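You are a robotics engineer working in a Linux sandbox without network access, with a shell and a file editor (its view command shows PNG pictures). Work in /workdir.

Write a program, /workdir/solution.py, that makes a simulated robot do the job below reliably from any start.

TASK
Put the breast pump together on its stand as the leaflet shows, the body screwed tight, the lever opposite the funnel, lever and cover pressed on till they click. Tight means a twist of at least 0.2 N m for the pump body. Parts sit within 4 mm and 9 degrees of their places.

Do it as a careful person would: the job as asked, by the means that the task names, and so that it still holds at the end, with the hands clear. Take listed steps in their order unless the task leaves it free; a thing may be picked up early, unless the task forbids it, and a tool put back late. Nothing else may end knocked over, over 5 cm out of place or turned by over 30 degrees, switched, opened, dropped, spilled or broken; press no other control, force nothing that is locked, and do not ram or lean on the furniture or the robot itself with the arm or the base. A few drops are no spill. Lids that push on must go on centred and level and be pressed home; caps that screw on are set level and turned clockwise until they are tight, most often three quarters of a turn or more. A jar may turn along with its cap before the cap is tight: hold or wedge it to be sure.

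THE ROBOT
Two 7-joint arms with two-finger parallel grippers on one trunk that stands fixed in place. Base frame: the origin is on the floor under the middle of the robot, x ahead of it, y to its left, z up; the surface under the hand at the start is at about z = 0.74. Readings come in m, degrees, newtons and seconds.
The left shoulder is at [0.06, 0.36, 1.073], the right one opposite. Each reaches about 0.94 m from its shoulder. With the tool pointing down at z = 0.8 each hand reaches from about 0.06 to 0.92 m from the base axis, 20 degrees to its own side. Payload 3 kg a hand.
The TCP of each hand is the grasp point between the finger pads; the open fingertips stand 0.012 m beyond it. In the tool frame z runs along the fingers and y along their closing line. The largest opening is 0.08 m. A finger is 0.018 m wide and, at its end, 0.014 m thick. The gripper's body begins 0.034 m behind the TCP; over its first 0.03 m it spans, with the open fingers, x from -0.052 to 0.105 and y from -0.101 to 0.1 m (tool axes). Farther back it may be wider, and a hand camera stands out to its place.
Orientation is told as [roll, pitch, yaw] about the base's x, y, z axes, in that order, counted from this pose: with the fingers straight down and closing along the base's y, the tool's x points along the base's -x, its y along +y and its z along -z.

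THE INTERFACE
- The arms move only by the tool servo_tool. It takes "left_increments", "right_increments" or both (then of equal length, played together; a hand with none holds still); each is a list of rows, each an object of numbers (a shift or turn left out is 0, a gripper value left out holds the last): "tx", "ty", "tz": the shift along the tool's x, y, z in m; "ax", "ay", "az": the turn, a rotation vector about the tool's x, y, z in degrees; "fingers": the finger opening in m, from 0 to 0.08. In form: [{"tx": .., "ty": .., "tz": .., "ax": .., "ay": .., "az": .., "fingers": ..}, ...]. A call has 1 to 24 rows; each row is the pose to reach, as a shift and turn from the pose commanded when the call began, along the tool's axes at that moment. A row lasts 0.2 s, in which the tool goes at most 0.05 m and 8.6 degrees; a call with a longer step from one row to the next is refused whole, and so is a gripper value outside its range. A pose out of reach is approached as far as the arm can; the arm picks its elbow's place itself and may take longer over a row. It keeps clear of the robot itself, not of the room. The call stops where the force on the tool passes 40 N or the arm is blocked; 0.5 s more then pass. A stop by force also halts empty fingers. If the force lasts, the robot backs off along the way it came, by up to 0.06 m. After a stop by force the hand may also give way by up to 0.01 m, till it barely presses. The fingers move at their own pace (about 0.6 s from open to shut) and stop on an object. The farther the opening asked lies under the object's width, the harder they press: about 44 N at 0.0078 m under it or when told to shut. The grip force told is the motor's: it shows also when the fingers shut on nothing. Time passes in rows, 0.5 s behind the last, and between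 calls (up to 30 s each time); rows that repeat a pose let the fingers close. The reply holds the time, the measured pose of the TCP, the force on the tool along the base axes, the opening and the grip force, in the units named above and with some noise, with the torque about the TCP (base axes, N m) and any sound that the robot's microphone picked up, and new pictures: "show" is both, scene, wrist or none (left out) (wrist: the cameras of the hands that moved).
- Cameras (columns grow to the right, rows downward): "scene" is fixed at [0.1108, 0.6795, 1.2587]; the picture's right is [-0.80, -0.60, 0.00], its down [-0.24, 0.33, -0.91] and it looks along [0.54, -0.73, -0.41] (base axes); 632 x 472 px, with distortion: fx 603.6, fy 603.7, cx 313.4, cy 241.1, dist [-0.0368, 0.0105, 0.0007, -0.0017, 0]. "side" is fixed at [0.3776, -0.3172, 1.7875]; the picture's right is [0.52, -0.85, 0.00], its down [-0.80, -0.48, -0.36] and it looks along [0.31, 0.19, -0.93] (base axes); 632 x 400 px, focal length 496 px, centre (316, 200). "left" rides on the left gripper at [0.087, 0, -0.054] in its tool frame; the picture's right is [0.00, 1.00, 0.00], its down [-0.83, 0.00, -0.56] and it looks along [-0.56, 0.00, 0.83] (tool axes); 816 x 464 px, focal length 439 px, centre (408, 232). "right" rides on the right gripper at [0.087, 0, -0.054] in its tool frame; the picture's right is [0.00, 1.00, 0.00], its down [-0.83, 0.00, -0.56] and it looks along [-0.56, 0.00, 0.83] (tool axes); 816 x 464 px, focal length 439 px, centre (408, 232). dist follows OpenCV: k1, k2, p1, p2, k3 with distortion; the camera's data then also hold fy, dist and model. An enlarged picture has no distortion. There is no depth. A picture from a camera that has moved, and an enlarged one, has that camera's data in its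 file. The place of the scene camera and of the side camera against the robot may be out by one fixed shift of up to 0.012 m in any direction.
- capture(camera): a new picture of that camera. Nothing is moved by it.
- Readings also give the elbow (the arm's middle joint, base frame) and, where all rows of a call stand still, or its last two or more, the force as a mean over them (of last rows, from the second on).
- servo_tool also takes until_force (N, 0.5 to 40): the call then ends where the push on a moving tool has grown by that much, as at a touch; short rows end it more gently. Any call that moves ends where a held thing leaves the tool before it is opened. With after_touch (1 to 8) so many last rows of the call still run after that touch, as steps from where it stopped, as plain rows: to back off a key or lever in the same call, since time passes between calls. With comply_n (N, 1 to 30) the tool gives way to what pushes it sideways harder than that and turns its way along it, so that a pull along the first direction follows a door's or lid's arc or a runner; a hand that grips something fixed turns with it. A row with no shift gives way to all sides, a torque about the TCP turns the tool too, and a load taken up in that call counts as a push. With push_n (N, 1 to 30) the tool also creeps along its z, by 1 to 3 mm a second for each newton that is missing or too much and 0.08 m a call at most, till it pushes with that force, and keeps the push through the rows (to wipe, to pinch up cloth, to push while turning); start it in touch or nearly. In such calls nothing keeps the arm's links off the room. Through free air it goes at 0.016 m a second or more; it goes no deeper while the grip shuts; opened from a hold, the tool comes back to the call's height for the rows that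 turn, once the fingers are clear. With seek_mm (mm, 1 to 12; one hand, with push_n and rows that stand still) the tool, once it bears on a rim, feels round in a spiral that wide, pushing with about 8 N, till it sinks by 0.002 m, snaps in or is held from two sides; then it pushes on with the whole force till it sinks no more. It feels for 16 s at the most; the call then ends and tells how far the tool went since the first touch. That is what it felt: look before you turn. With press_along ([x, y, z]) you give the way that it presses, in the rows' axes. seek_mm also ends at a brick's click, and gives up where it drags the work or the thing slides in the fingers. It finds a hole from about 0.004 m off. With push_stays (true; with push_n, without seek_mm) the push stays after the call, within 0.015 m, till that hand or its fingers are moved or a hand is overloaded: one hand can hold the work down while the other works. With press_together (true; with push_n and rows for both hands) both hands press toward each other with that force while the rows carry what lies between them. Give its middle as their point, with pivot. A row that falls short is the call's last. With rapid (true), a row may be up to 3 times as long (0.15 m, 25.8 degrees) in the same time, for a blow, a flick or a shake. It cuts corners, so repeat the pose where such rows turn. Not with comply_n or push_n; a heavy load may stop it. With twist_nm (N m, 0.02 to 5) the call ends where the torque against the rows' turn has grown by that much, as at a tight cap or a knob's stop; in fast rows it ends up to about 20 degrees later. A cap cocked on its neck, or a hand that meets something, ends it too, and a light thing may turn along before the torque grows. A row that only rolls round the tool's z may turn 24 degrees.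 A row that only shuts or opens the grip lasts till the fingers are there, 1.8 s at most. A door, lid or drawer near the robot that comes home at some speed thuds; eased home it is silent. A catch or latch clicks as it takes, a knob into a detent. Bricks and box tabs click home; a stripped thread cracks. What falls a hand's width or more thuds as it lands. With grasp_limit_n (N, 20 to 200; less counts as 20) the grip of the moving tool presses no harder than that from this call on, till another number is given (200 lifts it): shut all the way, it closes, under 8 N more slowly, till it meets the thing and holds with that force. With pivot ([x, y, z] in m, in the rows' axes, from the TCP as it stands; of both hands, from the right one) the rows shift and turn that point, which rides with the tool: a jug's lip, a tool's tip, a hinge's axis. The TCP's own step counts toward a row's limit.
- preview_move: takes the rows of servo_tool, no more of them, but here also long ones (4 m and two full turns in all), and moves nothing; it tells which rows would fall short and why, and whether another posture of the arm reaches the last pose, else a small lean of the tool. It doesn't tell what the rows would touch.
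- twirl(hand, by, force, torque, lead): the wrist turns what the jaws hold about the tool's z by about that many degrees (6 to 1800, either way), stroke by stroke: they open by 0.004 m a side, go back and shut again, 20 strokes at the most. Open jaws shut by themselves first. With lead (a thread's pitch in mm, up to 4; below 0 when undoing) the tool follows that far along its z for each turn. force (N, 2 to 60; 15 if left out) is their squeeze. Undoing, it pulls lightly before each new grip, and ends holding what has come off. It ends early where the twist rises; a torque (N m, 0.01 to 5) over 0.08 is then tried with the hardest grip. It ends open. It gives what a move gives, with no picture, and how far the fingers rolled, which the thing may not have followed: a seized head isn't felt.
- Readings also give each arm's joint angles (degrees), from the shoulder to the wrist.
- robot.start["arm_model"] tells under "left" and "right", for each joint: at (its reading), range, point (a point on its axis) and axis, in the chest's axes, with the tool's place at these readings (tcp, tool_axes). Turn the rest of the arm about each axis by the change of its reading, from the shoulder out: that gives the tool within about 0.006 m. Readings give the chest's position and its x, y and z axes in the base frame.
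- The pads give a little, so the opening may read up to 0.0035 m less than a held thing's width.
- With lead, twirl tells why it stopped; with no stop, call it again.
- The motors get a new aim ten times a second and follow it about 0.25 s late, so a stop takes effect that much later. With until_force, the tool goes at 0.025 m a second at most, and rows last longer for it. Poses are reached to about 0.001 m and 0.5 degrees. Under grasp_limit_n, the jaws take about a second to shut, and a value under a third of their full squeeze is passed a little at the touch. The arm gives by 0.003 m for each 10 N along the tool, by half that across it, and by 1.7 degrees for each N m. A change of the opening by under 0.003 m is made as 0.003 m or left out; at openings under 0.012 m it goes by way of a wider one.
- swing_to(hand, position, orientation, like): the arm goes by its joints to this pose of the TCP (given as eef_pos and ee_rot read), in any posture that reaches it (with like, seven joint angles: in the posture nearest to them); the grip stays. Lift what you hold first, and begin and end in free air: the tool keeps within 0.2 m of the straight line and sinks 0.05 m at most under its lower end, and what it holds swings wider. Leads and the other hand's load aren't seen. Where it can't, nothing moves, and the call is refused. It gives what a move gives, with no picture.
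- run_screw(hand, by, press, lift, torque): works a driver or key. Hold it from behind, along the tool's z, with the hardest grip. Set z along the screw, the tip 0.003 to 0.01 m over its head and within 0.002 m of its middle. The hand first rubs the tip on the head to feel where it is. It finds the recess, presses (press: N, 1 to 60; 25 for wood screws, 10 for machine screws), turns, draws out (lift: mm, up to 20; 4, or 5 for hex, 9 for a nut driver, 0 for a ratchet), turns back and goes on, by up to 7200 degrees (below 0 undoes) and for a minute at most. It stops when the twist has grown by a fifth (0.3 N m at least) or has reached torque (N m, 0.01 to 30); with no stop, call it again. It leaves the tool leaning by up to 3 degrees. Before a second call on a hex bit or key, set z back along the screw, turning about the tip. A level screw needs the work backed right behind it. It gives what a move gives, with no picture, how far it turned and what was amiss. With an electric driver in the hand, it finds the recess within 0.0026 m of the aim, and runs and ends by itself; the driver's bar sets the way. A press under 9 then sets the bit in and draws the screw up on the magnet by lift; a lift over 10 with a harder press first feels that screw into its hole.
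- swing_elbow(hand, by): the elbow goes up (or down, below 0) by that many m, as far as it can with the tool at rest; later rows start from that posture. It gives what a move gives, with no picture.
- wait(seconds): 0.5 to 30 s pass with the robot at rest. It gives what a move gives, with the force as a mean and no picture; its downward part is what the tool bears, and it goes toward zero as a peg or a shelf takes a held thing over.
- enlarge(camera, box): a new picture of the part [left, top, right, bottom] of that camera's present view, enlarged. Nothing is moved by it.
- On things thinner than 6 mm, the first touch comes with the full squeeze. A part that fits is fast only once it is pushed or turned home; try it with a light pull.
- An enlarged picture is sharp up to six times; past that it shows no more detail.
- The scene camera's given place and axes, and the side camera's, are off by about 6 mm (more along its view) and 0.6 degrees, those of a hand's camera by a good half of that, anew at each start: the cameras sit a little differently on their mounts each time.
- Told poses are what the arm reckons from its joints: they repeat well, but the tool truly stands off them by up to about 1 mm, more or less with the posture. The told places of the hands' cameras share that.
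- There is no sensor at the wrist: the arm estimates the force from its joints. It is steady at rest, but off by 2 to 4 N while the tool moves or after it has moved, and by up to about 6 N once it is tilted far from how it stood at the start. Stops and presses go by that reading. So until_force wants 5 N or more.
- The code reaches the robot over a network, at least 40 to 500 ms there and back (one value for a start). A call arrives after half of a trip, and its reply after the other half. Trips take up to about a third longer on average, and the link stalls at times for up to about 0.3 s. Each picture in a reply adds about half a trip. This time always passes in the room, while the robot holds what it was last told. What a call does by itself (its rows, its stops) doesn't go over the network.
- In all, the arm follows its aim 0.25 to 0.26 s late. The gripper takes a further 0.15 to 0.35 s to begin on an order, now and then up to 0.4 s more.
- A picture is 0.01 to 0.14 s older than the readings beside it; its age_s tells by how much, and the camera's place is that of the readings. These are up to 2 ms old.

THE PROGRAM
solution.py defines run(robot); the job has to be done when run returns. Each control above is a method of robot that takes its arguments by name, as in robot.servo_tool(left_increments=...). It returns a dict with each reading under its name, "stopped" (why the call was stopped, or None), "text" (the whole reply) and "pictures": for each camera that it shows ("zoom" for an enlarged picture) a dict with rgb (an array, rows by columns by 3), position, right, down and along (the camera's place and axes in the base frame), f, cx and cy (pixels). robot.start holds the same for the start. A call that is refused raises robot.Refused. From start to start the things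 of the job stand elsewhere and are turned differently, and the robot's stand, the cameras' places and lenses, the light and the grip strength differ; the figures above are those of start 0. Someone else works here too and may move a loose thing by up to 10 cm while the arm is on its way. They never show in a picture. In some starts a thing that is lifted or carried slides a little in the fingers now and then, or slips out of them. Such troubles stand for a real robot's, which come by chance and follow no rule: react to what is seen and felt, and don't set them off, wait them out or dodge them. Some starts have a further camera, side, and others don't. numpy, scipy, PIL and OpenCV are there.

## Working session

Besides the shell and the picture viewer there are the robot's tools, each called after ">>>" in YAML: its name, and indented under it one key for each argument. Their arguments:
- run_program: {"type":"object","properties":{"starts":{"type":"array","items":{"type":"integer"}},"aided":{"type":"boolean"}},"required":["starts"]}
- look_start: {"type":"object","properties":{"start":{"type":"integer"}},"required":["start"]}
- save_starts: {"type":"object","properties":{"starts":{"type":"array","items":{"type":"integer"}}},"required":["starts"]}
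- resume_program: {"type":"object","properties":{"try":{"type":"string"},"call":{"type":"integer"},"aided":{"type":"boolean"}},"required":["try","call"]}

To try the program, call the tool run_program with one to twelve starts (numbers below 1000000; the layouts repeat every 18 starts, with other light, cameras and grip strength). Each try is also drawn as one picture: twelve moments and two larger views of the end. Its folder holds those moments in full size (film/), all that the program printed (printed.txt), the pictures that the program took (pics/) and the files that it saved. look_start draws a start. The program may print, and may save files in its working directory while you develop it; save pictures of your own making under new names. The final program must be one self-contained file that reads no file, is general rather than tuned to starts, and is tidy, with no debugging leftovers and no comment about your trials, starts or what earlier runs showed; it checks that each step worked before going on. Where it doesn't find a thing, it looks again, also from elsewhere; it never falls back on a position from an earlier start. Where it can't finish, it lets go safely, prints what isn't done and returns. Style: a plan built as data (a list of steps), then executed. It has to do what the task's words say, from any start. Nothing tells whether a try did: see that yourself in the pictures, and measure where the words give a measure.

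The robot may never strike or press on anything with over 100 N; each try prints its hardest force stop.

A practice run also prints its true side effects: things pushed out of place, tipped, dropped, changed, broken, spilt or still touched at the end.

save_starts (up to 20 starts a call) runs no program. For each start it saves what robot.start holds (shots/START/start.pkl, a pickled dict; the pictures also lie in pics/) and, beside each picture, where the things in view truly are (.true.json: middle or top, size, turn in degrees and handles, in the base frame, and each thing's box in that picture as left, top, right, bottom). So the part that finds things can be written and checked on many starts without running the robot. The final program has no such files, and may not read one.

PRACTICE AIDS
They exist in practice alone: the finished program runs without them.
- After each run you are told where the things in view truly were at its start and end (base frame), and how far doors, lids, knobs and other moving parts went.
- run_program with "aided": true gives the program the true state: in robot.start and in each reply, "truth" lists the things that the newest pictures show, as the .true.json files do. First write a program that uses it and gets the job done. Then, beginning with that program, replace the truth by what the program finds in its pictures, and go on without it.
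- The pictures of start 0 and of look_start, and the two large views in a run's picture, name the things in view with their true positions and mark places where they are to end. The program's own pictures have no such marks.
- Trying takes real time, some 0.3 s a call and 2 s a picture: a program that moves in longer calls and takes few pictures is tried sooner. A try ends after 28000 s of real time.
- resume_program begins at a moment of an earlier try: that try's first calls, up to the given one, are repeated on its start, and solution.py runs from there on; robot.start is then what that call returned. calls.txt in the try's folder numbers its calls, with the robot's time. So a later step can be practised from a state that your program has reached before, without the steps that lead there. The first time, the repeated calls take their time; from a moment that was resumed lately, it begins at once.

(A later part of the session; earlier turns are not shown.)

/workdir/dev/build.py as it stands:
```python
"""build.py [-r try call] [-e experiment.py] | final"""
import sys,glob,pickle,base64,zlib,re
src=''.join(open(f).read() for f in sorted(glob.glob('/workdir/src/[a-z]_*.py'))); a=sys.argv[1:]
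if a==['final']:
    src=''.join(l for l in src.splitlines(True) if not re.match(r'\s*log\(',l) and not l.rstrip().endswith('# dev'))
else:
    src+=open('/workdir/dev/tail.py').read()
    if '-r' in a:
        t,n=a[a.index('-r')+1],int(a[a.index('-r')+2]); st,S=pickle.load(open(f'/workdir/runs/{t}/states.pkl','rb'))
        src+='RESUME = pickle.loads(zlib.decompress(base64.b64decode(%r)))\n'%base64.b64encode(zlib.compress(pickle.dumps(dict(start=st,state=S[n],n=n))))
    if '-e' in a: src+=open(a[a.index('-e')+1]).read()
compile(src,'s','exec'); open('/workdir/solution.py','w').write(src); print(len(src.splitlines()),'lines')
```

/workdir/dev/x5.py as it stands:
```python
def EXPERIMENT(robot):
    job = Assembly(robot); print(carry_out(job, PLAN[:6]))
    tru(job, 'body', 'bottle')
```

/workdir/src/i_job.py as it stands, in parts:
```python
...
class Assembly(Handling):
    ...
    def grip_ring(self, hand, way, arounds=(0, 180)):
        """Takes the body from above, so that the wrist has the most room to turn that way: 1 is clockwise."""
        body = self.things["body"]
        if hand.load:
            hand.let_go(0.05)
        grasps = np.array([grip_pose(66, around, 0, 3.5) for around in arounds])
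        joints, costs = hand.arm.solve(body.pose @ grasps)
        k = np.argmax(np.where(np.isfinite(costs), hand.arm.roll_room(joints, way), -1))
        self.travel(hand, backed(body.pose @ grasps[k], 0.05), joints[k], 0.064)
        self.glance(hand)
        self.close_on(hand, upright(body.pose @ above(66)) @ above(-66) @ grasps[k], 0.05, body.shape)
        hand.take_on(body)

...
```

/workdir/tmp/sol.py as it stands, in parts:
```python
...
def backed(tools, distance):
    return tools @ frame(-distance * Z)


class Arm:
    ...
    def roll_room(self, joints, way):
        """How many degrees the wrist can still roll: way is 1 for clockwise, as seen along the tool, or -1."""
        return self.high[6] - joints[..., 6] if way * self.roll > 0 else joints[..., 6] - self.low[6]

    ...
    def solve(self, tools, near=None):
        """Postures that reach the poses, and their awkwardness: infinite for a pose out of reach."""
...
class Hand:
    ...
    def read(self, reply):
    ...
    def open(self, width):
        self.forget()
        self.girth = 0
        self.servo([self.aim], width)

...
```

```bash
cd /workdir && cat src/g_scene.py src/h_fetch.py
```

```text
# ------------------------------------------------------------------ the bench: what is where, and ways through it

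REST = (0.40, 0.44, 1.13)
# Places to look from, for the left hand: x, y, pitch and yaw. The right hand mirrors them.
LOOKOUTS = [(0.38, 0.2, 8, 0), (0.6, 0.2, 10, 70), (0.72, 0.3, 0, 5), (0.68, 0.5, 5, -30), (0.52, 0.52, 8, -90),
            (0.6, 0.24, 12, -125)]
MORE_LOOKOUTS = [(0.4, 0.25, 10, -75), (0.3, 0.18, 20, -15), (0.33, 0.42, 10, 20), (0.42, 0.4, 5, 95),
                 (0.72, 0.42, 0, 45), (0.72, 0.5, 0, -75)]
OUTWARD = sorted(range(-168, 181, 12), key=abs)
# What is sought, how, and the least merit of a match. What is still missing at the end may have fallen over.
SEARCHES = [(["leaflet"], resting_poses, 1.05), (["block", "post", "stand"], resting_poses, 1.05),
            (list(SHAPES), resting_poses, 1.3), (list(SHAPES), tumbled_poses, 1.0)]


class Bench:
    def __init__(self, robot):
        self.robot, self.clicks = robot, 0
        self.things, self.pump, self.table_top = {}, [], None
        self.hands = left, right = [Hand(self.call, name, robot.start) for name in ("left", "right")]
        left.other, right.other = right, left

    def call(self, control, **arguments):
        try:
            reply = getattr(self.robot, control)(**arguments)
        except self.robot.Refused as refusal:
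            raise Refusal(f"{control} was refused: {refusal}") from refusal
        if "out of reach" in reply["text"] and not reply["stopped"]:
            reply["stopped"] = "out of reach"
        for hand in self.hands if "left_eef_pos" in reply else ():
            hand.read(reply)
            if reply["stopped"]:
                hand.aim = hand.tool
        self.clicks += any(sound in reply["text"].partition("heard")[2] for sound in ("snap", "click"))
        if "left the tool" in (reply["stopped"] or ""):
            self.call("wait", seconds=1)
        for hand in self.hands:
            if hand.load and hand.width < 0.25 * hand.girth:
                raise self.lost(hand.load, "has slipped out of the fingers")
        return reply

    def lost(self, part, how):
        """Forgets where a part is, and returns the setback."""
        name = next(name for name, thing in self.things.items() if thing is part)
        if name not in self.pump:
            del self.things[name]
        for hand in self.hands:
            if hand.load is part:
                hand.forget()
        return Setback(f"the {name} {how}")

    def cloud(self, *without):
        """Points on all that stands on the table."""
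        skipped = list(without) + [hand.load for hand in self.hands]
        return np.vstack([np.zeros((1, 3))] + [thing.points for thing in self.things.values() if thing not in skipped])

    def built(self, first=0):
        return [self.things[name] for name in self.pump[first:]]

    # -------------------------------------------------------------- moving

    def clearances(self, hand, path, obstacles):
        """For each posture, the room round the arm, its gripper and its load."""
        hull = hand.hull()
        points = np.concatenate([hand.arm.spheres(path), carry(hand.arm.tools(path), hull)], axis=1)
        room = np.minimum(obstacles.query(points, distance_upper_bound=0.13)[0], points[..., 2] - TABLE)
        return np.minimum((room - np.r_[Arm.RADII, np.zeros(len(hull))]).min(1), 0.06)

    def waypoints(self, hand, ends):
        """The two postures, some near each of them, and the hand's rest."""
        arm, tools = hand.arm, hand.arm.tools(ends)
        shifted = [arm.solve(poses, ends)[0] for distance in (0.06, 0.13, 0.2, 0.28)
                   for poses in (frame(distance * Z) @ tools, backed(tools, distance))]
        bent = [np.clip(ends + sign * 15 * np.eye(7)[k], arm.low, arm.high) for k in (0, 1, 3, 4, 5) for sign in (-1, 1)]
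        return np.vstack([ends, *shifted, *bent, arm.solve(self.rest(hand)[None])[0]])

    def way(self, hand, joints):
        """The corners of a short and clear path to a posture, or None. A leg is checked once it looks best."""
        obstacles = cKDTree(np.vstack([thinned(self.cloud(), 8 * MM), hand.other.cloud()]))
        stops = self.waypoints(hand, np.array([hand.joints, joints]))
        at_ends = self.clearances(hand, stops[:2], obstacles).min()
        needed = min(0.035, at_ends - 0.2 * abs(at_ends) - 3 * MM)
        costs, checked = 20 + norm(stops - stops[:, None]), set()
        while True:
            route, following = [0], dijkstra(costs, indices=1, return_predecessors=True)[1]
            while following[route[-1]] >= 0:
                route.append(following[route[-1]])
            legs = {tuple(sorted(leg)) for leg in zip(route, route[1:])} - checked
            if not legs:
                return stops[route[1:]] if route[1:] else None
            checked |= legs
            for a, b in legs:
                room = self.clearances(hand, between(stops[a], stops[b], 3), obstacles)
                costs[[a, b], [b, a]] += 300 * np.maximum(0.045 - room, 0).sum() if room.min() >= needed else np.inf

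    def travel(self, hand, goal, joints=None, opening=None):
        """Takes a hand to a pose, clear of everything. The other hand makes way if it has to and may."""
        (joints,), (awkward,) = hand.arm.solve(goal[None], joints)
        if not np.isfinite(awkward):
            raise Setback(f"a place is out of the {hand.name} arm's reach")
        crowded = self.clearances(hand, joints[None], cKDTree(hand.other.cloud()))[0] < 0.055
        path = self.way(hand, joints)
        if (crowded or path is None) and not hand.other.busy:
            was_busy, hand.busy = hand.busy, True
            self.travel(hand.other, self.rest(hand.other))
            hand.busy, path = was_busy, self.way(hand, joints)
        if path is None:
            raise Setback(f"no clear way for the {hand.name} arm")
        for stop in path:
            hand.go(stop)
        hand.move(goal, opening=opening)

    def rest(self, hand):
        return tool_pose(np.multiply(REST, (1, hand.side, 1)))

    def appraise(self, hand, tools, openings, costs, cloud, least=2.5 * MM, run_up=0.045):
        """Adds to each pose's cost what it takes to come at it along the tool's z. Also gives the postures before."""
        joints, costs = np.zeros((len(tools), 7)), np.array(costs, float)
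        openings, obstacles = np.broadcast_to(openings, len(tools)), cKDTree(cloud)
        apart = norm(cloud - tools[:, :3, 3].mean(0))
        near = np.vstack([cloud[apart < 0.08], thinned(cloud[(apart >= 0.08) & (apart < 0.235 + run_up)], 7 * MM)])

        def charge(live, room, floor, scale):
            costs[live] += np.where(room > floor, np.exp((floor - np.maximum(room, floor)) / scale), np.inf)

        for mishap in hand.mishaps:
            costs += 5 * (np.abs((tools - mishap)[:, :3] * (1, 1, 1, 25)).max((1, 2)) < 0.5)
        live = np.isfinite(costs)
        for room, floor, scale in zip(table_room(tools[live], openings[live]), (2 * MM, 7 * MM), (2 * MM, 8 * MM)):
            charge(live, room, floor, scale)
        live = np.isfinite(costs)
        there, awkward = hand.arm.solve(tools[live])
        joints[live], before = hand.arm.solve(backed(tools[live], HOVER), there)
        costs[live] += (awkward + before) / 2
        spheres = hand.arm.spheres(there)
        room = np.min([obstacles.query(spheres, distance_upper_bound=0.12)[0], spheres[..., 2] - TABLE,
                       norm(spheres - hand.other.arm.points[0]) - Arm.RADII[0] - 0.04], axis=0)
        charge(live, (room - Arm.RADII).min(1), 5 * MM, 0.01)
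        for back in np.arange(0, run_up, 0.022):
            live = np.isfinite(costs)
            tips, palm = finger_room(backed(tools[live], back), openings[live], near)
            charge(live, tips, least, 2 * max(least, 0) + MM)
            charge(live, palm, least + 3 * MM, 8 * MM)
        return joints, costs

    # -------------------------------------------------------------- looking

    def tour(self, lookouts):
        views = []
        for x, y, pitch, yaw in lookouts:
            for hand in self.hands:
                lookout = tool_pose((x, y * hand.side, 1.15), (0, pitch, yaw * hand.side))
                if np.isfinite(hand.arm.solve(lookout[None])[1][0]):
                    self.travel(hand, lookout, opening=0.08)
                    views.append(hand.look())
        return views

    def survey(self):
        """Finds everything anew. The first survey also settles how the cameras sit on the hands."""
        first, views = not self.things, self.tour(LOOKOUTS)
        anchors = [(pad, hand.zoom(pad.points)) for hand in self.hands
                   for pad in fingers(hand.tool, hand.width, PAD)] if first else []
        if not self.recognise(views, anchors):
            self.recognise(views + self.tour(MORE_LOOKOUTS), anchors)

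    def recognise(self, views, anchors):
        cameras, before = [hand.camera for hand in self.hands] if anchors else [], self.things
        if anchors:
            fit([], [view for _, view in anchors], reach=10 * MM, cameras=cameras, anchors=anchors, rounds=4)
            for view in views:
                view.play = slack(2, 2, 0.3, 0.3)
        overview, found = Overview(views), {}
        unmoved = {name: thing for name, thing in before.items() if not overview.misses(thing)}
        for names, guesses, least in SEARCHES:
            missing = [name for name in names if name not in found]
            found |= find(missing, guesses, least, overview, list(found.values()))
            if self.pump and names[-1] == "stand":
                self.follow_stand(found.get("stand"), views)
                found |= {name: before[name] for name in self.pump if overview.misses(before[name]) < 2}
            if anchors and missing and len(found) > 2:
                for view in views:
                    view.play = POSTURE
                fit([([thing], resting_slack(thing)) for thing in found.values()], views, reach=8 * MM, spacing=2,
                    cameras=cameras, anchors=anchors)
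        fallen = [name in found and norm(found[name].centre - before[name].centre) > 0.03 for name in self.pump]
        del self.pump[(fallen + [True]).index(True):]
        self.things = {name: thing for name, thing in (unmoved | found).items() if thing.points[:, 2].min() < TABLE + 0.04}
        self.things |= {name: before[name] for name in self.pump}
        self.table_top = ndimage.distance_transform_edt(overview.top) * CELL
        log("survey", {n: (t.centre * 1000).round().tolist() + [round(angle(t.pose[:3, 2], Z))] for n, t in found.items()}, [difference(np.eye(4), h.camera.mount) for h in self.hands])
        return len(self.things) == len(SHAPES)

    def follow_stand(self, seen, views):
        """Finds what is built again, where the stand has been seen."""
        stand, *column = self.built()
        stand.pose = frame(np.r_[(seen or stand).centre[:2], TABLE])
        if column:
            foot = column[0].pose
            shift = frame((stand.centre - foot[:3, 3]) * (1, 1, 0)) @ upright(foot) @ inv(foot)
            spins = [turn(Z, spin, stand.centre) @ shift for spin in OUTWARD]
            refit(column, IN_STAND, views, [stand], spins if "body" in self.pump else spins[:1], enough=1)

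    def close_views(self, hands, points):
        return [hand.zoom(points, 10 * MM, POSTURE if k else FIXED) for k, hand in enumerate(hands)]

    def inspect(self, hand, part):
        """Takes a close look at a part and at what is round it. Tells whether it lies as expected."""
        view, expected = hand.look(), part.pose
        labels = colour_labels(view)
        for thing in self.things.values():
            if thing is not part and vanished(thing, view, labels):
                log("changed", shot([view], list(self.things.values()), self))
                raise self.lost(thing, "has been moved")
        view, foot = hand.zoom(part.points), frame(np.r_[part.centre[:2], TABLE])
        other_rests = [foot @ turn(Z, spin) @ rest @ inv(part.pose) for rest in part.shape.rests
                       for spin in ([0] if part.shape.round and abs(rest[2, 2]) > 0.999 else AROUND[::2])]
        found = refit([part], resting_slack(part), [view], self.things.values(), nudges(4 * MM))
        if found < 0.5:
            found = refit([part], LYING, [view], self.things.values(), nudges(10 * MM) + other_rests)
        log("inspect", found, part.centre * 1000, shot([view], [part], self))
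        if found < 0.38:
            raise self.lost(part, "isn't where it was")
        return close_to(expected, part.pose, 8, 15)

    def watch(self, hand, points, worker_joints, earlier_views):
        """Brings a free hand's camera to where it sees some points past the other arm. Tells if it could."""
        target, worker = points.mean(0), hand.other
        tools = np.array([frame(target) @ turn(Z, around) @ turn(Y, 90 + slope) @ turn(Z, 90) @ frame(-distance * Z)
                          @ inv(hand.eye) for around in AROUND for slope in (15, 25, 35) for distance in (0.3, 0.37)])
        joints, costs = hand.arm.solve(tools)
        live = np.flatnonzero(np.isfinite(costs))
        room = self.clearances(hand, joints[live], cKDTree(np.vstack([self.cloud(), worker.cloud(worker_joints)])))
        costs[live[room < 0.05]] = np.inf
        working = worker.arm.tools(worker_joints[:1])[0]
        for k in np.flatnonzero(np.isfinite(costs)):
            eye = (tools[k] @ hand.eye)[:3, 3]
            hidden = np.any([thing.hides(points[::25], eye) for thing in gripper(working, worker.width)], axis=0)
            costs[k] += 5 * hidden.mean() + 2 * (unit(eye - target) @ unit((working @ worker.eye)[:3, 3] - target)) ** 2
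            costs[k] += 10 * sum(angle(eye - target, view.pose[:3, 3] - target) < 30 for view in earlier_views)
            costs[k] += np.abs(joints[k] - hand.joints).max() / 200
        best = np.argmin(costs)
        log("watch", hand.name, costs[best], tools[best][:3, 3], tool_angles(tools[best]))
        if np.isfinite(costs[best]) and not close_to(hand.tool, tools[best], 25, 4):
            self.travel(hand, tools[best], joints[best], 0.08)
        return bool(np.isfinite(costs[best]))


# ------------------------------------------------------------------ getting a part into the right hand

def runs(costs):
    """For each grasp, the least cost among those that differ from it only by the turn round the band."""
    return np.repeat(costs.reshape(-1, len(SPINS)).min(1), len(SPINS))


def cheapest(choices):
    return min(choices, key=lambda choice: choice[0], default=[np.inf])


class Handling(Bench):
    def holder(self):
        return next((hand for hand in self.hands if hand.load), None)

    def taking(self, hand, name, wanted=0):
        """What it costs, for each grasp that has a finite cost in `wanted`, to take a part from where it lies."""
        part, grasps = self.things[name], grasps_of(name)
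        tools = part.pose @ grasps.poses
        slant, roll = angle(tools[:, :3, 2], -Z), np.abs(90 - angle(tools[:, :3, 1], Z))
        costs = np.where((slant < 62) & (roll < 40), (slant / 35) ** 2 + (roll / 20) ** 2, np.inf)
        costs += grasps.costs + np.where(np.isfinite(wanted), 0, np.inf) + 6 * hand.unseen(part.shape, grasps.poses) ** 2
        return self.appraise(hand, tools, opened(grasps.widths), costs, self.cloud(part))

    def setting(self, hand, name, goals):
        """What it costs, for each grasp, to set a part in its place. Several goals differ only by their spin."""
        grasps, cloud = grasps_of(name), self.cloud(self.things[name])
        costs = self.appraise(hand, goals[0] @ grasps.poses, eased(grasps.widths), grasps.seating, cloud, 0)[1]
        return (runs(costs) if len(goals) > 1 else costs) + grasps.costs

    def bringing(self, hand, goals, costs=0):
        """The least cost of putting the load at one of the goals, the tool's pose there and the posture before it."""
        tools = goals @ inv(hand.hold)
        joints, costs = self.appraise(hand, tools, eased(hand.girth), costs + np.zeros(len(tools)), self.cloud(), -3 * MM)
        return cheapest(zip(costs + np.abs(joints - hand.joints).max(1) / 300, tools, joints))

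    def fetch(self, name, goals, hands):
        """Gets a part into one of the hands so that it can be set at a goal. Returns that hand, its pose and posture."""
        grasps = grasps_of(name)
        for _ in range(8):
            setting = {hand: self.setting(hand, name, goals) if hand in hands else grasps.costs + np.inf
                       for hand in self.hands}
            hand = self.holder() or self.pick(name, setting)
            if hand:
                held = hand.hold @ grasps.poses[np.isfinite(setting[hand])]
                cost, tool, joints = self.bringing(hand, goals)
                if np.isfinite(cost) and ((norm(held[:, :3, 3]) < 0.015) & (angle(held[:, :3, 2], Z) < 25)).any():
                    return hand, tool, joints
                if not self.hand_over(hand, name, setting[hand.other]):
                    self.put_aside(hand)
        raise Setback(f"no good hold on the {name} was found")

    def pick(self, name, setting):
        """Picks a part up: to set it in its place, else to pass it on, else to lay it somewhere handier."""
        part, grasps, choices = self.things[name], grasps_of(name), []
        for hand in self.hands:
            joints, costs = self.taking(hand, name, setting[hand])
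            k = np.argmin(costs + setting[hand])
            choices.append((costs[k] + setting[hand][k], hand, k, joints[k]))
        for hand in self.hands if cheapest(choices)[0] > 12 else ():
            joints, costs = self.taking(hand, name)
            order = np.argsort(costs)[:np.isfinite(costs).sum()]
            choices += [(20 + costs[k], hand, k, joints[k]) for k in order[:1]]
            for k in order[grasps.poses[order, 2, 2] > -0.6][:120]:
                taken = self.alongside(name, grasps.poses[k], grasps.widths[k], setting[hand.other]).min()
                choices.append((4 + costs[k] + taken, hand, k, joints[k]))
        cost, hand, k, joints = cheapest(choices)
        log("fetch", name, hand.name, cost, grasps.widths[k], grasps.poses[k][:3, 3] * 1000, grasps.poses[k][:3, 2], [s.min() for s in setting.values()])
        if not np.isfinite(cost):
            raise Unreachable(f"the {name} can't be reached")
        self.travel(hand, backed(part.pose @ grasps.poses[k], HOVER), joints, opened(grasps.widths[k]))
        if not self.inspect(hand, part):
            return None
        self.close_on(hand, part.pose @ grasps.poses[k], grasps.widths[k], part.shape)
        hand.take_on(part)
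        up = Z if part.points[:, 2].min() < TABLE + 0.08 else part.pose[:3, 2]
        hand.move(frame(0.012 * up) @ hand.aim, 6 * MM)
        hand.move(hand.arm.toward(hand.aim, hand.joints, 0.05 * up)[0], 0.02)
        self.check_load(hand, self.close_views([hand], part.points))
        return hand

    def close_on(self, hand, tool, width, shape):
        hand.mishaps.append(tool)
        hand.move(backed(tool, 0.04), opening=opened(width))
        stopped = hand.slide(tool, 5 * MM, until_force=14)
        if stopped and not close_to(hand.tool, tool, 3, 3):
            raise Setback(f"the {hand.name} hand met something on its way to a part")
        hand.grip(width, shape)
        log("grip", hand.width * 1000, width * 1000, difference(tool, hand.tool)[0] * 1000, hand.squeeze)
        if not (0.3 if shape.soft else 0.6) * width - 2 * MM < hand.width < width + 9 * MM:
            hand.open(opened(width))
            raise Setback(f"the {hand.name} hand didn't get hold of a part")
        hand.mishaps.pop()

    def check_load(self, hand, views):
        """Measures how the load sits in the fingers."""
        part, tool = hand.load, hand.tool
        slips = [np.eye(4)] + [turn(tool[:3, 1], tilt, tool[:3, 3]) for tilt in (-12, 12, -25, 25, -45, 45)]
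        slips += [frame(sign * 6 * MM * tool[:3, k]) for k in (0, 2) for sign in (-1, 1)]
        slips += [turn(tool[:3, k], tilt, tool[:3, 3]) for k in (0, 2) for tilt in (-15, 15)]
        found = refit([part], LOOSE, views, self.things.values(), slips)
        log("in hand", found, difference(hand.hold, inv(hand.tool) @ part.pose)[0] * 1000, difference(hand.hold, inv(hand.tool) @ part.pose)[1], shot(views, [part], self))
        if found < 0.33:
            raise Setback("the part in the hand can't be made out")
        hand.take_on(part)

    def alongside(self, name, held, width, costs):
        """Adds to the grasps' costs how near they bring the gripper to one that holds the part already."""
        grasps, costs = grasps_of(name), np.where(costs < costs.min() + 3, costs, np.inf)
        holder = thinned(np.vstack([thing.points for thing in gripper(held, width)]), 7 * MM)
        for back in (0, 0.03):
            live = np.isfinite(costs)
            room = finger_room(backed(grasps.poses[live], back), opened(grasps.widths[live]), holder).min(0)
            costs[live] += np.where(room > 6 * MM, 6 * np.exp(-np.abs(room) / 0.008), np.inf)
        return costs

    def meeting(self, giver, grasp):
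        """Where the giver holds its load out so that the other hand can take it by the grasp."""
        taker, held = giver.other, inv(giver.hold)
        across = unit(held[:3, 2] - grasp[:3, 2])
        shared = unit(np.cross(across, np.cross(held[:3, 2] + grasp[:3, 2] + 0.01 * held[:3, 0], across)))
        local = inv(frame(giver.load.shape.centre, np.c_[np.cross(across, shared), across, shared]))
        level = frame(rotation=np.c_[giver.side * X, -giver.side * Y, -Z])
        turns = np.array([turn(Z, yaw) @ turn(X, roll) @ turn(Y, pitch) @ level @ local
                          for yaw, roll, pitch in box((-30, 0, 30), (-25, 0, 25), (-50, -25, 0, 20))])
        obstacles = cKDTree(self.cloud())
        spots = [spot_ for spot_ in box((0.44, 0.53, 0.62), (-0.18, -0.09, 0, 0.09, 0.18), (0.9, 0.97, 1.08))
                 if obstacles.query(spot_)[0] > 0.11]
        poses = np.concatenate([frame(spot_) @ turns for spot_ in spots])
        tools = poses @ held, poses @ grasp
        (giving, one), (taking, two) = giver.arm.solve(tools[0]), taker.arm.solve(tools[1])
        costs = one + two + taker.arm.solve(backed(tools[1], HOVER), taking)[1] / 4 + 8 * poses[:, 2, 3]
        for k in np.argsort(costs)[:min(600, np.isfinite(costs).sum())]:
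            if (giver.arm.gaps(giving[[k]], taker.cloud(taking[k])) > 0.04
                    and self.clearances(giver, giving[[k]], obstacles) > 0.045
                    and self.clearances(taker, taking[[k]], obstacles) > 0.045):
                log("meeting", costs[k], poses[k][:3, 3], giving[k], taking[k])
                return tools[0][k], giving[k], taking[k]
        return None

    def hand_over(self, giver, name, setting):
        """Passes the load to the other hand, if that can then set it in its place. Tells whether it did."""
        taker, part, grasps = giver.other, giver.load, grasps_of(name)
        costs = self.alongside(name, inv(giver.hold), giver.girth, setting)
        cost, grasp, width = cheapest(zip(costs, grasps.poses, grasps.widths))
        log("hand over", cost, grasp[:3, 0])
        meeting = np.isfinite(cost) and self.meeting(giver, grasp)
        if not meeting:
            return False
        tool, giving, taking = meeting
        self.travel(giver, tool, giving)
        giver.busy = True
        self.travel(taker, backed(part.pose @ grasp, HOVER), taking, opened(width))
        self.check_load(giver, self.close_views([giver, taker], part.points))
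        self.close_on(taker, part.pose @ grasp, width, part.shape)
        giver.open(opened(giver.girth))
        taker.take_on(part)
        giver.draw_back(HOVER)
        self.check_load(taker, self.close_views([taker, giver], part.points))
        return True

    def free_spot(self, part):
        """A place on the table that both arms reach well, with room round it."""
        spots = np.vstack([part.centre[:2], np.mgrid[0.38:0.76:0.01, -0.26:0.27:0.01].reshape(2, -1).T])
        free = cKDTree(self.cloud(part)[:, :2]).query(spots)[0]
        inland = ndimage.map_coordinates(self.table_top, ((spots - CORNER) / CELL).T[::-1], order=0)
        reach = np.max([norm(spots - hand.arm.points[0, :2]) for hand in self.hands], axis=0)
        merit = (np.minimum(free, 0.15) + 0.3 * np.minimum(inland, 0.15) - 1.5 * norm(spots - (0.55, 0)) ** 2
                 - 3 * np.maximum(reach - 0.73, 0) - (np.minimum(free, inland) < part.shape.radius + 0.015))
        merit[0] += 0.025
        return frame(np.r_[spots[np.argmax(merit)], TABLE])

    def lay_down(self, hand, tool, joints):
        """Lowers the load till the table bears it, and lets go."""
        part = hand.load
        self.travel(hand, frame(0.07 * Z) @ tool, joints)
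        unloaded = hand.force
        hand.move(frame(0.025 * Z) @ tool, 0.015)
        hand.slide(tool, 4 * MM, until_force=14)
        self.push(hand, -Z, 5, unloaded, hand.tool[2, 3] - tool[2, 3] + 3 * MM)
        hand.let_go()
        part.pose = frame((TABLE - part.points[:, 2].min()) * Z) @ part.pose

    def put_aside(self, hand):
        """Lays the load on a free spot: upright if it can, else in another rest, else as it hangs."""
        shape, spot_ = hand.load.shape, self.free_spot(hand.load)
        hanging = frame(rotation=FINGERS_DOWN) @ hand.hold
        hanging = frame(-np.r_[spot(hanging, shape.centre)[:2], carry(hanging, shape.points)[:, 2].min()]) @ hanging
        rests = [(12, hanging)] + [(3 * (rest[2, 2] < 0.999), rest @ spin) for rest in shape.rests
                                   for spin in (SPINS if shape.round and abs(rest[2, 2]) < 0.999 else SPINS[:1])]
        goals = np.concatenate([spot_ @ SPINS[::4] @ rest for _, rest in rests])
        slant = angle((goals @ inv(hand.hold))[:, :3, 2], -Z)
        costs = np.repeat([cost for cost, _ in rests], len(SPINS[::4])) + np.where(slant < 65, (slant / 35) ** 2, np.inf)
        cost, tool, joints = self.bringing(hand, goals, costs)
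        log("aside", cost, spot_[:3, 3])
        if not np.isfinite(cost):
            raise Setback("there is no room to put a part down")
        self.lay_down(hand, tool, joints)

    def push(self, hand, direction, force, unloaded, farthest):
        """Leans along a direction till the arm bears that force or something clicks."""
        start, clicks = hand.tool[:3, 3], self.clicks
        for _ in range(25):
            missing, gone = force - (unloaded - hand.force) @ direction, (hand.tool[:3, 3] - start) @ direction
            log("push", force - missing, gone * 1000, "give", (hand.aim - hand.tool)[:3, 3] @ direction * 1000, hand.force - unloaded, hand.width * 1000)
            if missing < 2 or gone > farthest or self.clicks > clicks:
                break
            goal = frame(min(0.33 * missing, 3) * MM * direction) @ hand.aim
            if hand.servo(straight(hand.aim, goal, 2 * MM) + [goal] * 2):
                break
```

```bash
cd /workdir && python3 - <<'E'
p='src/i_job.py'; s=open(p).read()
old="""        joints, costs = hand.arm.solve(body.pose @ grasps)
        k = np.argmax(np.where(np.isfinite(costs), hand.arm.roll_room(joints, way), -1))
"""
new="""        joints, costs = hand.arm.solve(backed(body.pose @ grasps, 0.05))
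        reached = np.isfinite(costs) & (hand.arm.roll_room(joints, -way) > 4)
        k = np.argmax(np.where(reached, hand.arm.roll_room(joints, way), -1))
"""
assert old in s
open(p,'w').write(s.replace(old,new))
E
python3 dev/build.py -e dev/x5.py; cat dev/tail.py; cat dev/t34.py; cat dev/sum.sh
```

```text
2231 lines


# ---- dev harness
import pickle, time, traceback, base64, zlib, os
np.set_printoptions(precision=2, suppress=True, linewidth=250, legacy='1.25')
_S = dict(n=0, done=0, clock=0, shots=0, t0=time.time(), job=None, states={})
_f = open('log.txt', 'w')
def _fmt(x):
    if isinstance(x, (float, np.floating)) or (isinstance(x, np.ndarray) and x.ndim == 0): return '%.3g' % x
    if isinstance(x, (list, tuple)): return '(' + ' '.join(map(_fmt, x)) + ')'
    if isinstance(x, np.ndarray): return '[' + ' '.join('%g' % round(v, 1 if abs(x).max() > 1.5 else 2) for v in x.ravel()) + ']'
    if isinstance(x, dict): return ' '.join(k + _fmt(v) for k, v in x.items())
    return str(x)
def log(*a): print('#%d %.0fs' % (_S['n'], _S['clock']), *map(_fmt, a), file=_f, flush=True)
def shot(views, things, job):
    ims = []
    for v in views:
        im = np.array(v.picture['rgb'])
        for t in things:
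            tr = Trace(t, v, list(job.things.values()), 2 * MM)
            if len(tr.local):
                for p, s in zip(tr.pixels.round().astype(int), tr.support()): im[p[1]-1:p[1]+2, p[0]-1:p[0]+2] = (0, 255, 0) if s > .4 else (255, 0, 0)
        ims.append(cv2.resize(im, (816, 464))[::-1, ::-1])
    name = 'v%03d.jpg' % _S['n']; cv2.imwrite(name, np.hstack(ims)[..., ::-1]); return name
def _state(j):
    return dict(things={n: t.pose for n, t in j.things.items()}, pump=list(j.pump), extra=dict(done=_S['done'], fitter=j.fitter and j.fitter.name, clicks=j.clicks),
                hands=[dict(aim=h.aim, tool=h.tool, width=h.width, joints=h.joints, mount=h.camera.mount, hold=h.hold, busy=h.busy, girth=h.girth, load=[n for n, t in j.things.items() if t is h.load]) for h in j.hands])
class _Robot:
    def __init__(s, r): s.r = r; s.Refused = r.Refused; s.start = r.start
    def __getattr__(s, k):
        def f(**a):
            if _S['job']: _S['states'][_S['n']] = _state(_S['job'])
            _S['n'] += 1; r = getattr(s.r, k)(**a); _S['clock'] = r.get('clock', _S['clock']); _S['last'] = r
            ex = [l for l in r['text'].split('\n') if l and not l.startswith(('left_', 'right_', 'chest', 'clock', 'left j', 'right j', 'stops so'))]
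            if k not in ('enlarge', 'capture') and (ex or r['stopped']): log('TEXT', k, ' / '.join(ex)[:400])
            return r
        return f
_init = Bench.__init__
def _new(self, robot):
    _init(self, robot); _S['job'] = self
    if RESUME:
        st = RESUME['state']; self.things = {n: Thing(SHAPES[n], p) for n, p in st['things'].items()}; self.pump = st['pump']
        _S['done'] = st['extra']['done']; self.fitter = self.hands[st['extra']['fitter'] == 'right']; self.clicks = st['extra'].get('clicks', 0)
        top = np.zeros(CELLS[::-1]); top[50:520, 50:300] = 1; self.table_top = ndimage.distance_transform_edt(top) * CELL
        for h, d in zip(self.hands, st['hands']):
            h.aim, h.camera.mount, h.hold, h.busy = d['aim'], d['mount'], d['hold'], d['busy']
            h.girth = d.get('girth', 0); h.load = self.things[d['load'][0]] if d['load'] else None
        self.call('wait', seconds=0.5)
Bench.__init__ = _new
_run = run
def run(robot):
    r = _Robot(robot); _S['aided'] = 'truth' in robot.start
    if RESUME:
        r.start = RESUME['start']; _S['n'] = RESUME['n']
        for h in ('left', 'right'): r.start['pictures'][h]['rgb'] = np.zeros((464, 816, 3), np.uint8)
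    try: (EXPERIMENT or _run)(r)
    except BaseException: log(traceback.format_exc()); print(traceback.format_exc().split('\n')[-2])
    if _S['job']: _S['states'][_S['n']] = _state(_S['job'])
    st = {k: v for k, v in r.start.items() if k not in ('pictures', 'truth', 'text')}
    st['pictures'] = {h: {k: v for k, v in r.start['pictures'][h].items() if k != 'rgb'} for h in ('left', 'right')}
    pickle.dump((st, _S['states']), open('states.pkl', 'wb')); log('END real', time.time() - _S['t0'], 'cpu', time.process_time())
RESUME = None
EXPERIMENT = None
def tru(job, *names, cam='scene'):
    if not _S.get('aided'): return
    T = job.call('capture', camera=cam).get('truth')
    if T:
        T = T if isinstance(T, dict) else {t['name']: t for t in T}
        log('TRUTH', *[(k.split()[-1], np.array(t['centre']) * 1000, t.get('yaw'), t.get('tilt')) for k, t in T.items() if k.split()[-1] in names])
    return T
import re,glob,sys
for f in sorted(glob.glob(f'runs/{sys.argv[1]}_*/log.txt')):
    out=[];last=''
    for l in open(f):
        if ' review ' in l: last=l.split()[3][:3]
        if 'TRUTH' in l:
            d={m[0]:(m[1].split(),float(m[2])) for m in re.findall(r'\((\w+) \[([^\]]*)\] (\S+) \S+\)',l)}
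            if 'body' in d and 'bottle' in d and last not in('bot','val'): out.append('%s %d'%(last,(d['body'][1]-d['bottle'][1])%360))
    print(f.split('/')[1],' | '.join(out))
#!/bin/bash
for d in $(ls -d /workdir/runs/$1_start* | sort -t t -k3 -n); do echo "== $(basename $d) $(grep -c STEP $d/log.txt) $(tail -1 $d/log.txt)"; grep -B${2:-0} "SETBACK\|Error" $d/log.txt | cut -c1-200 | head -${3:-8}; done
```

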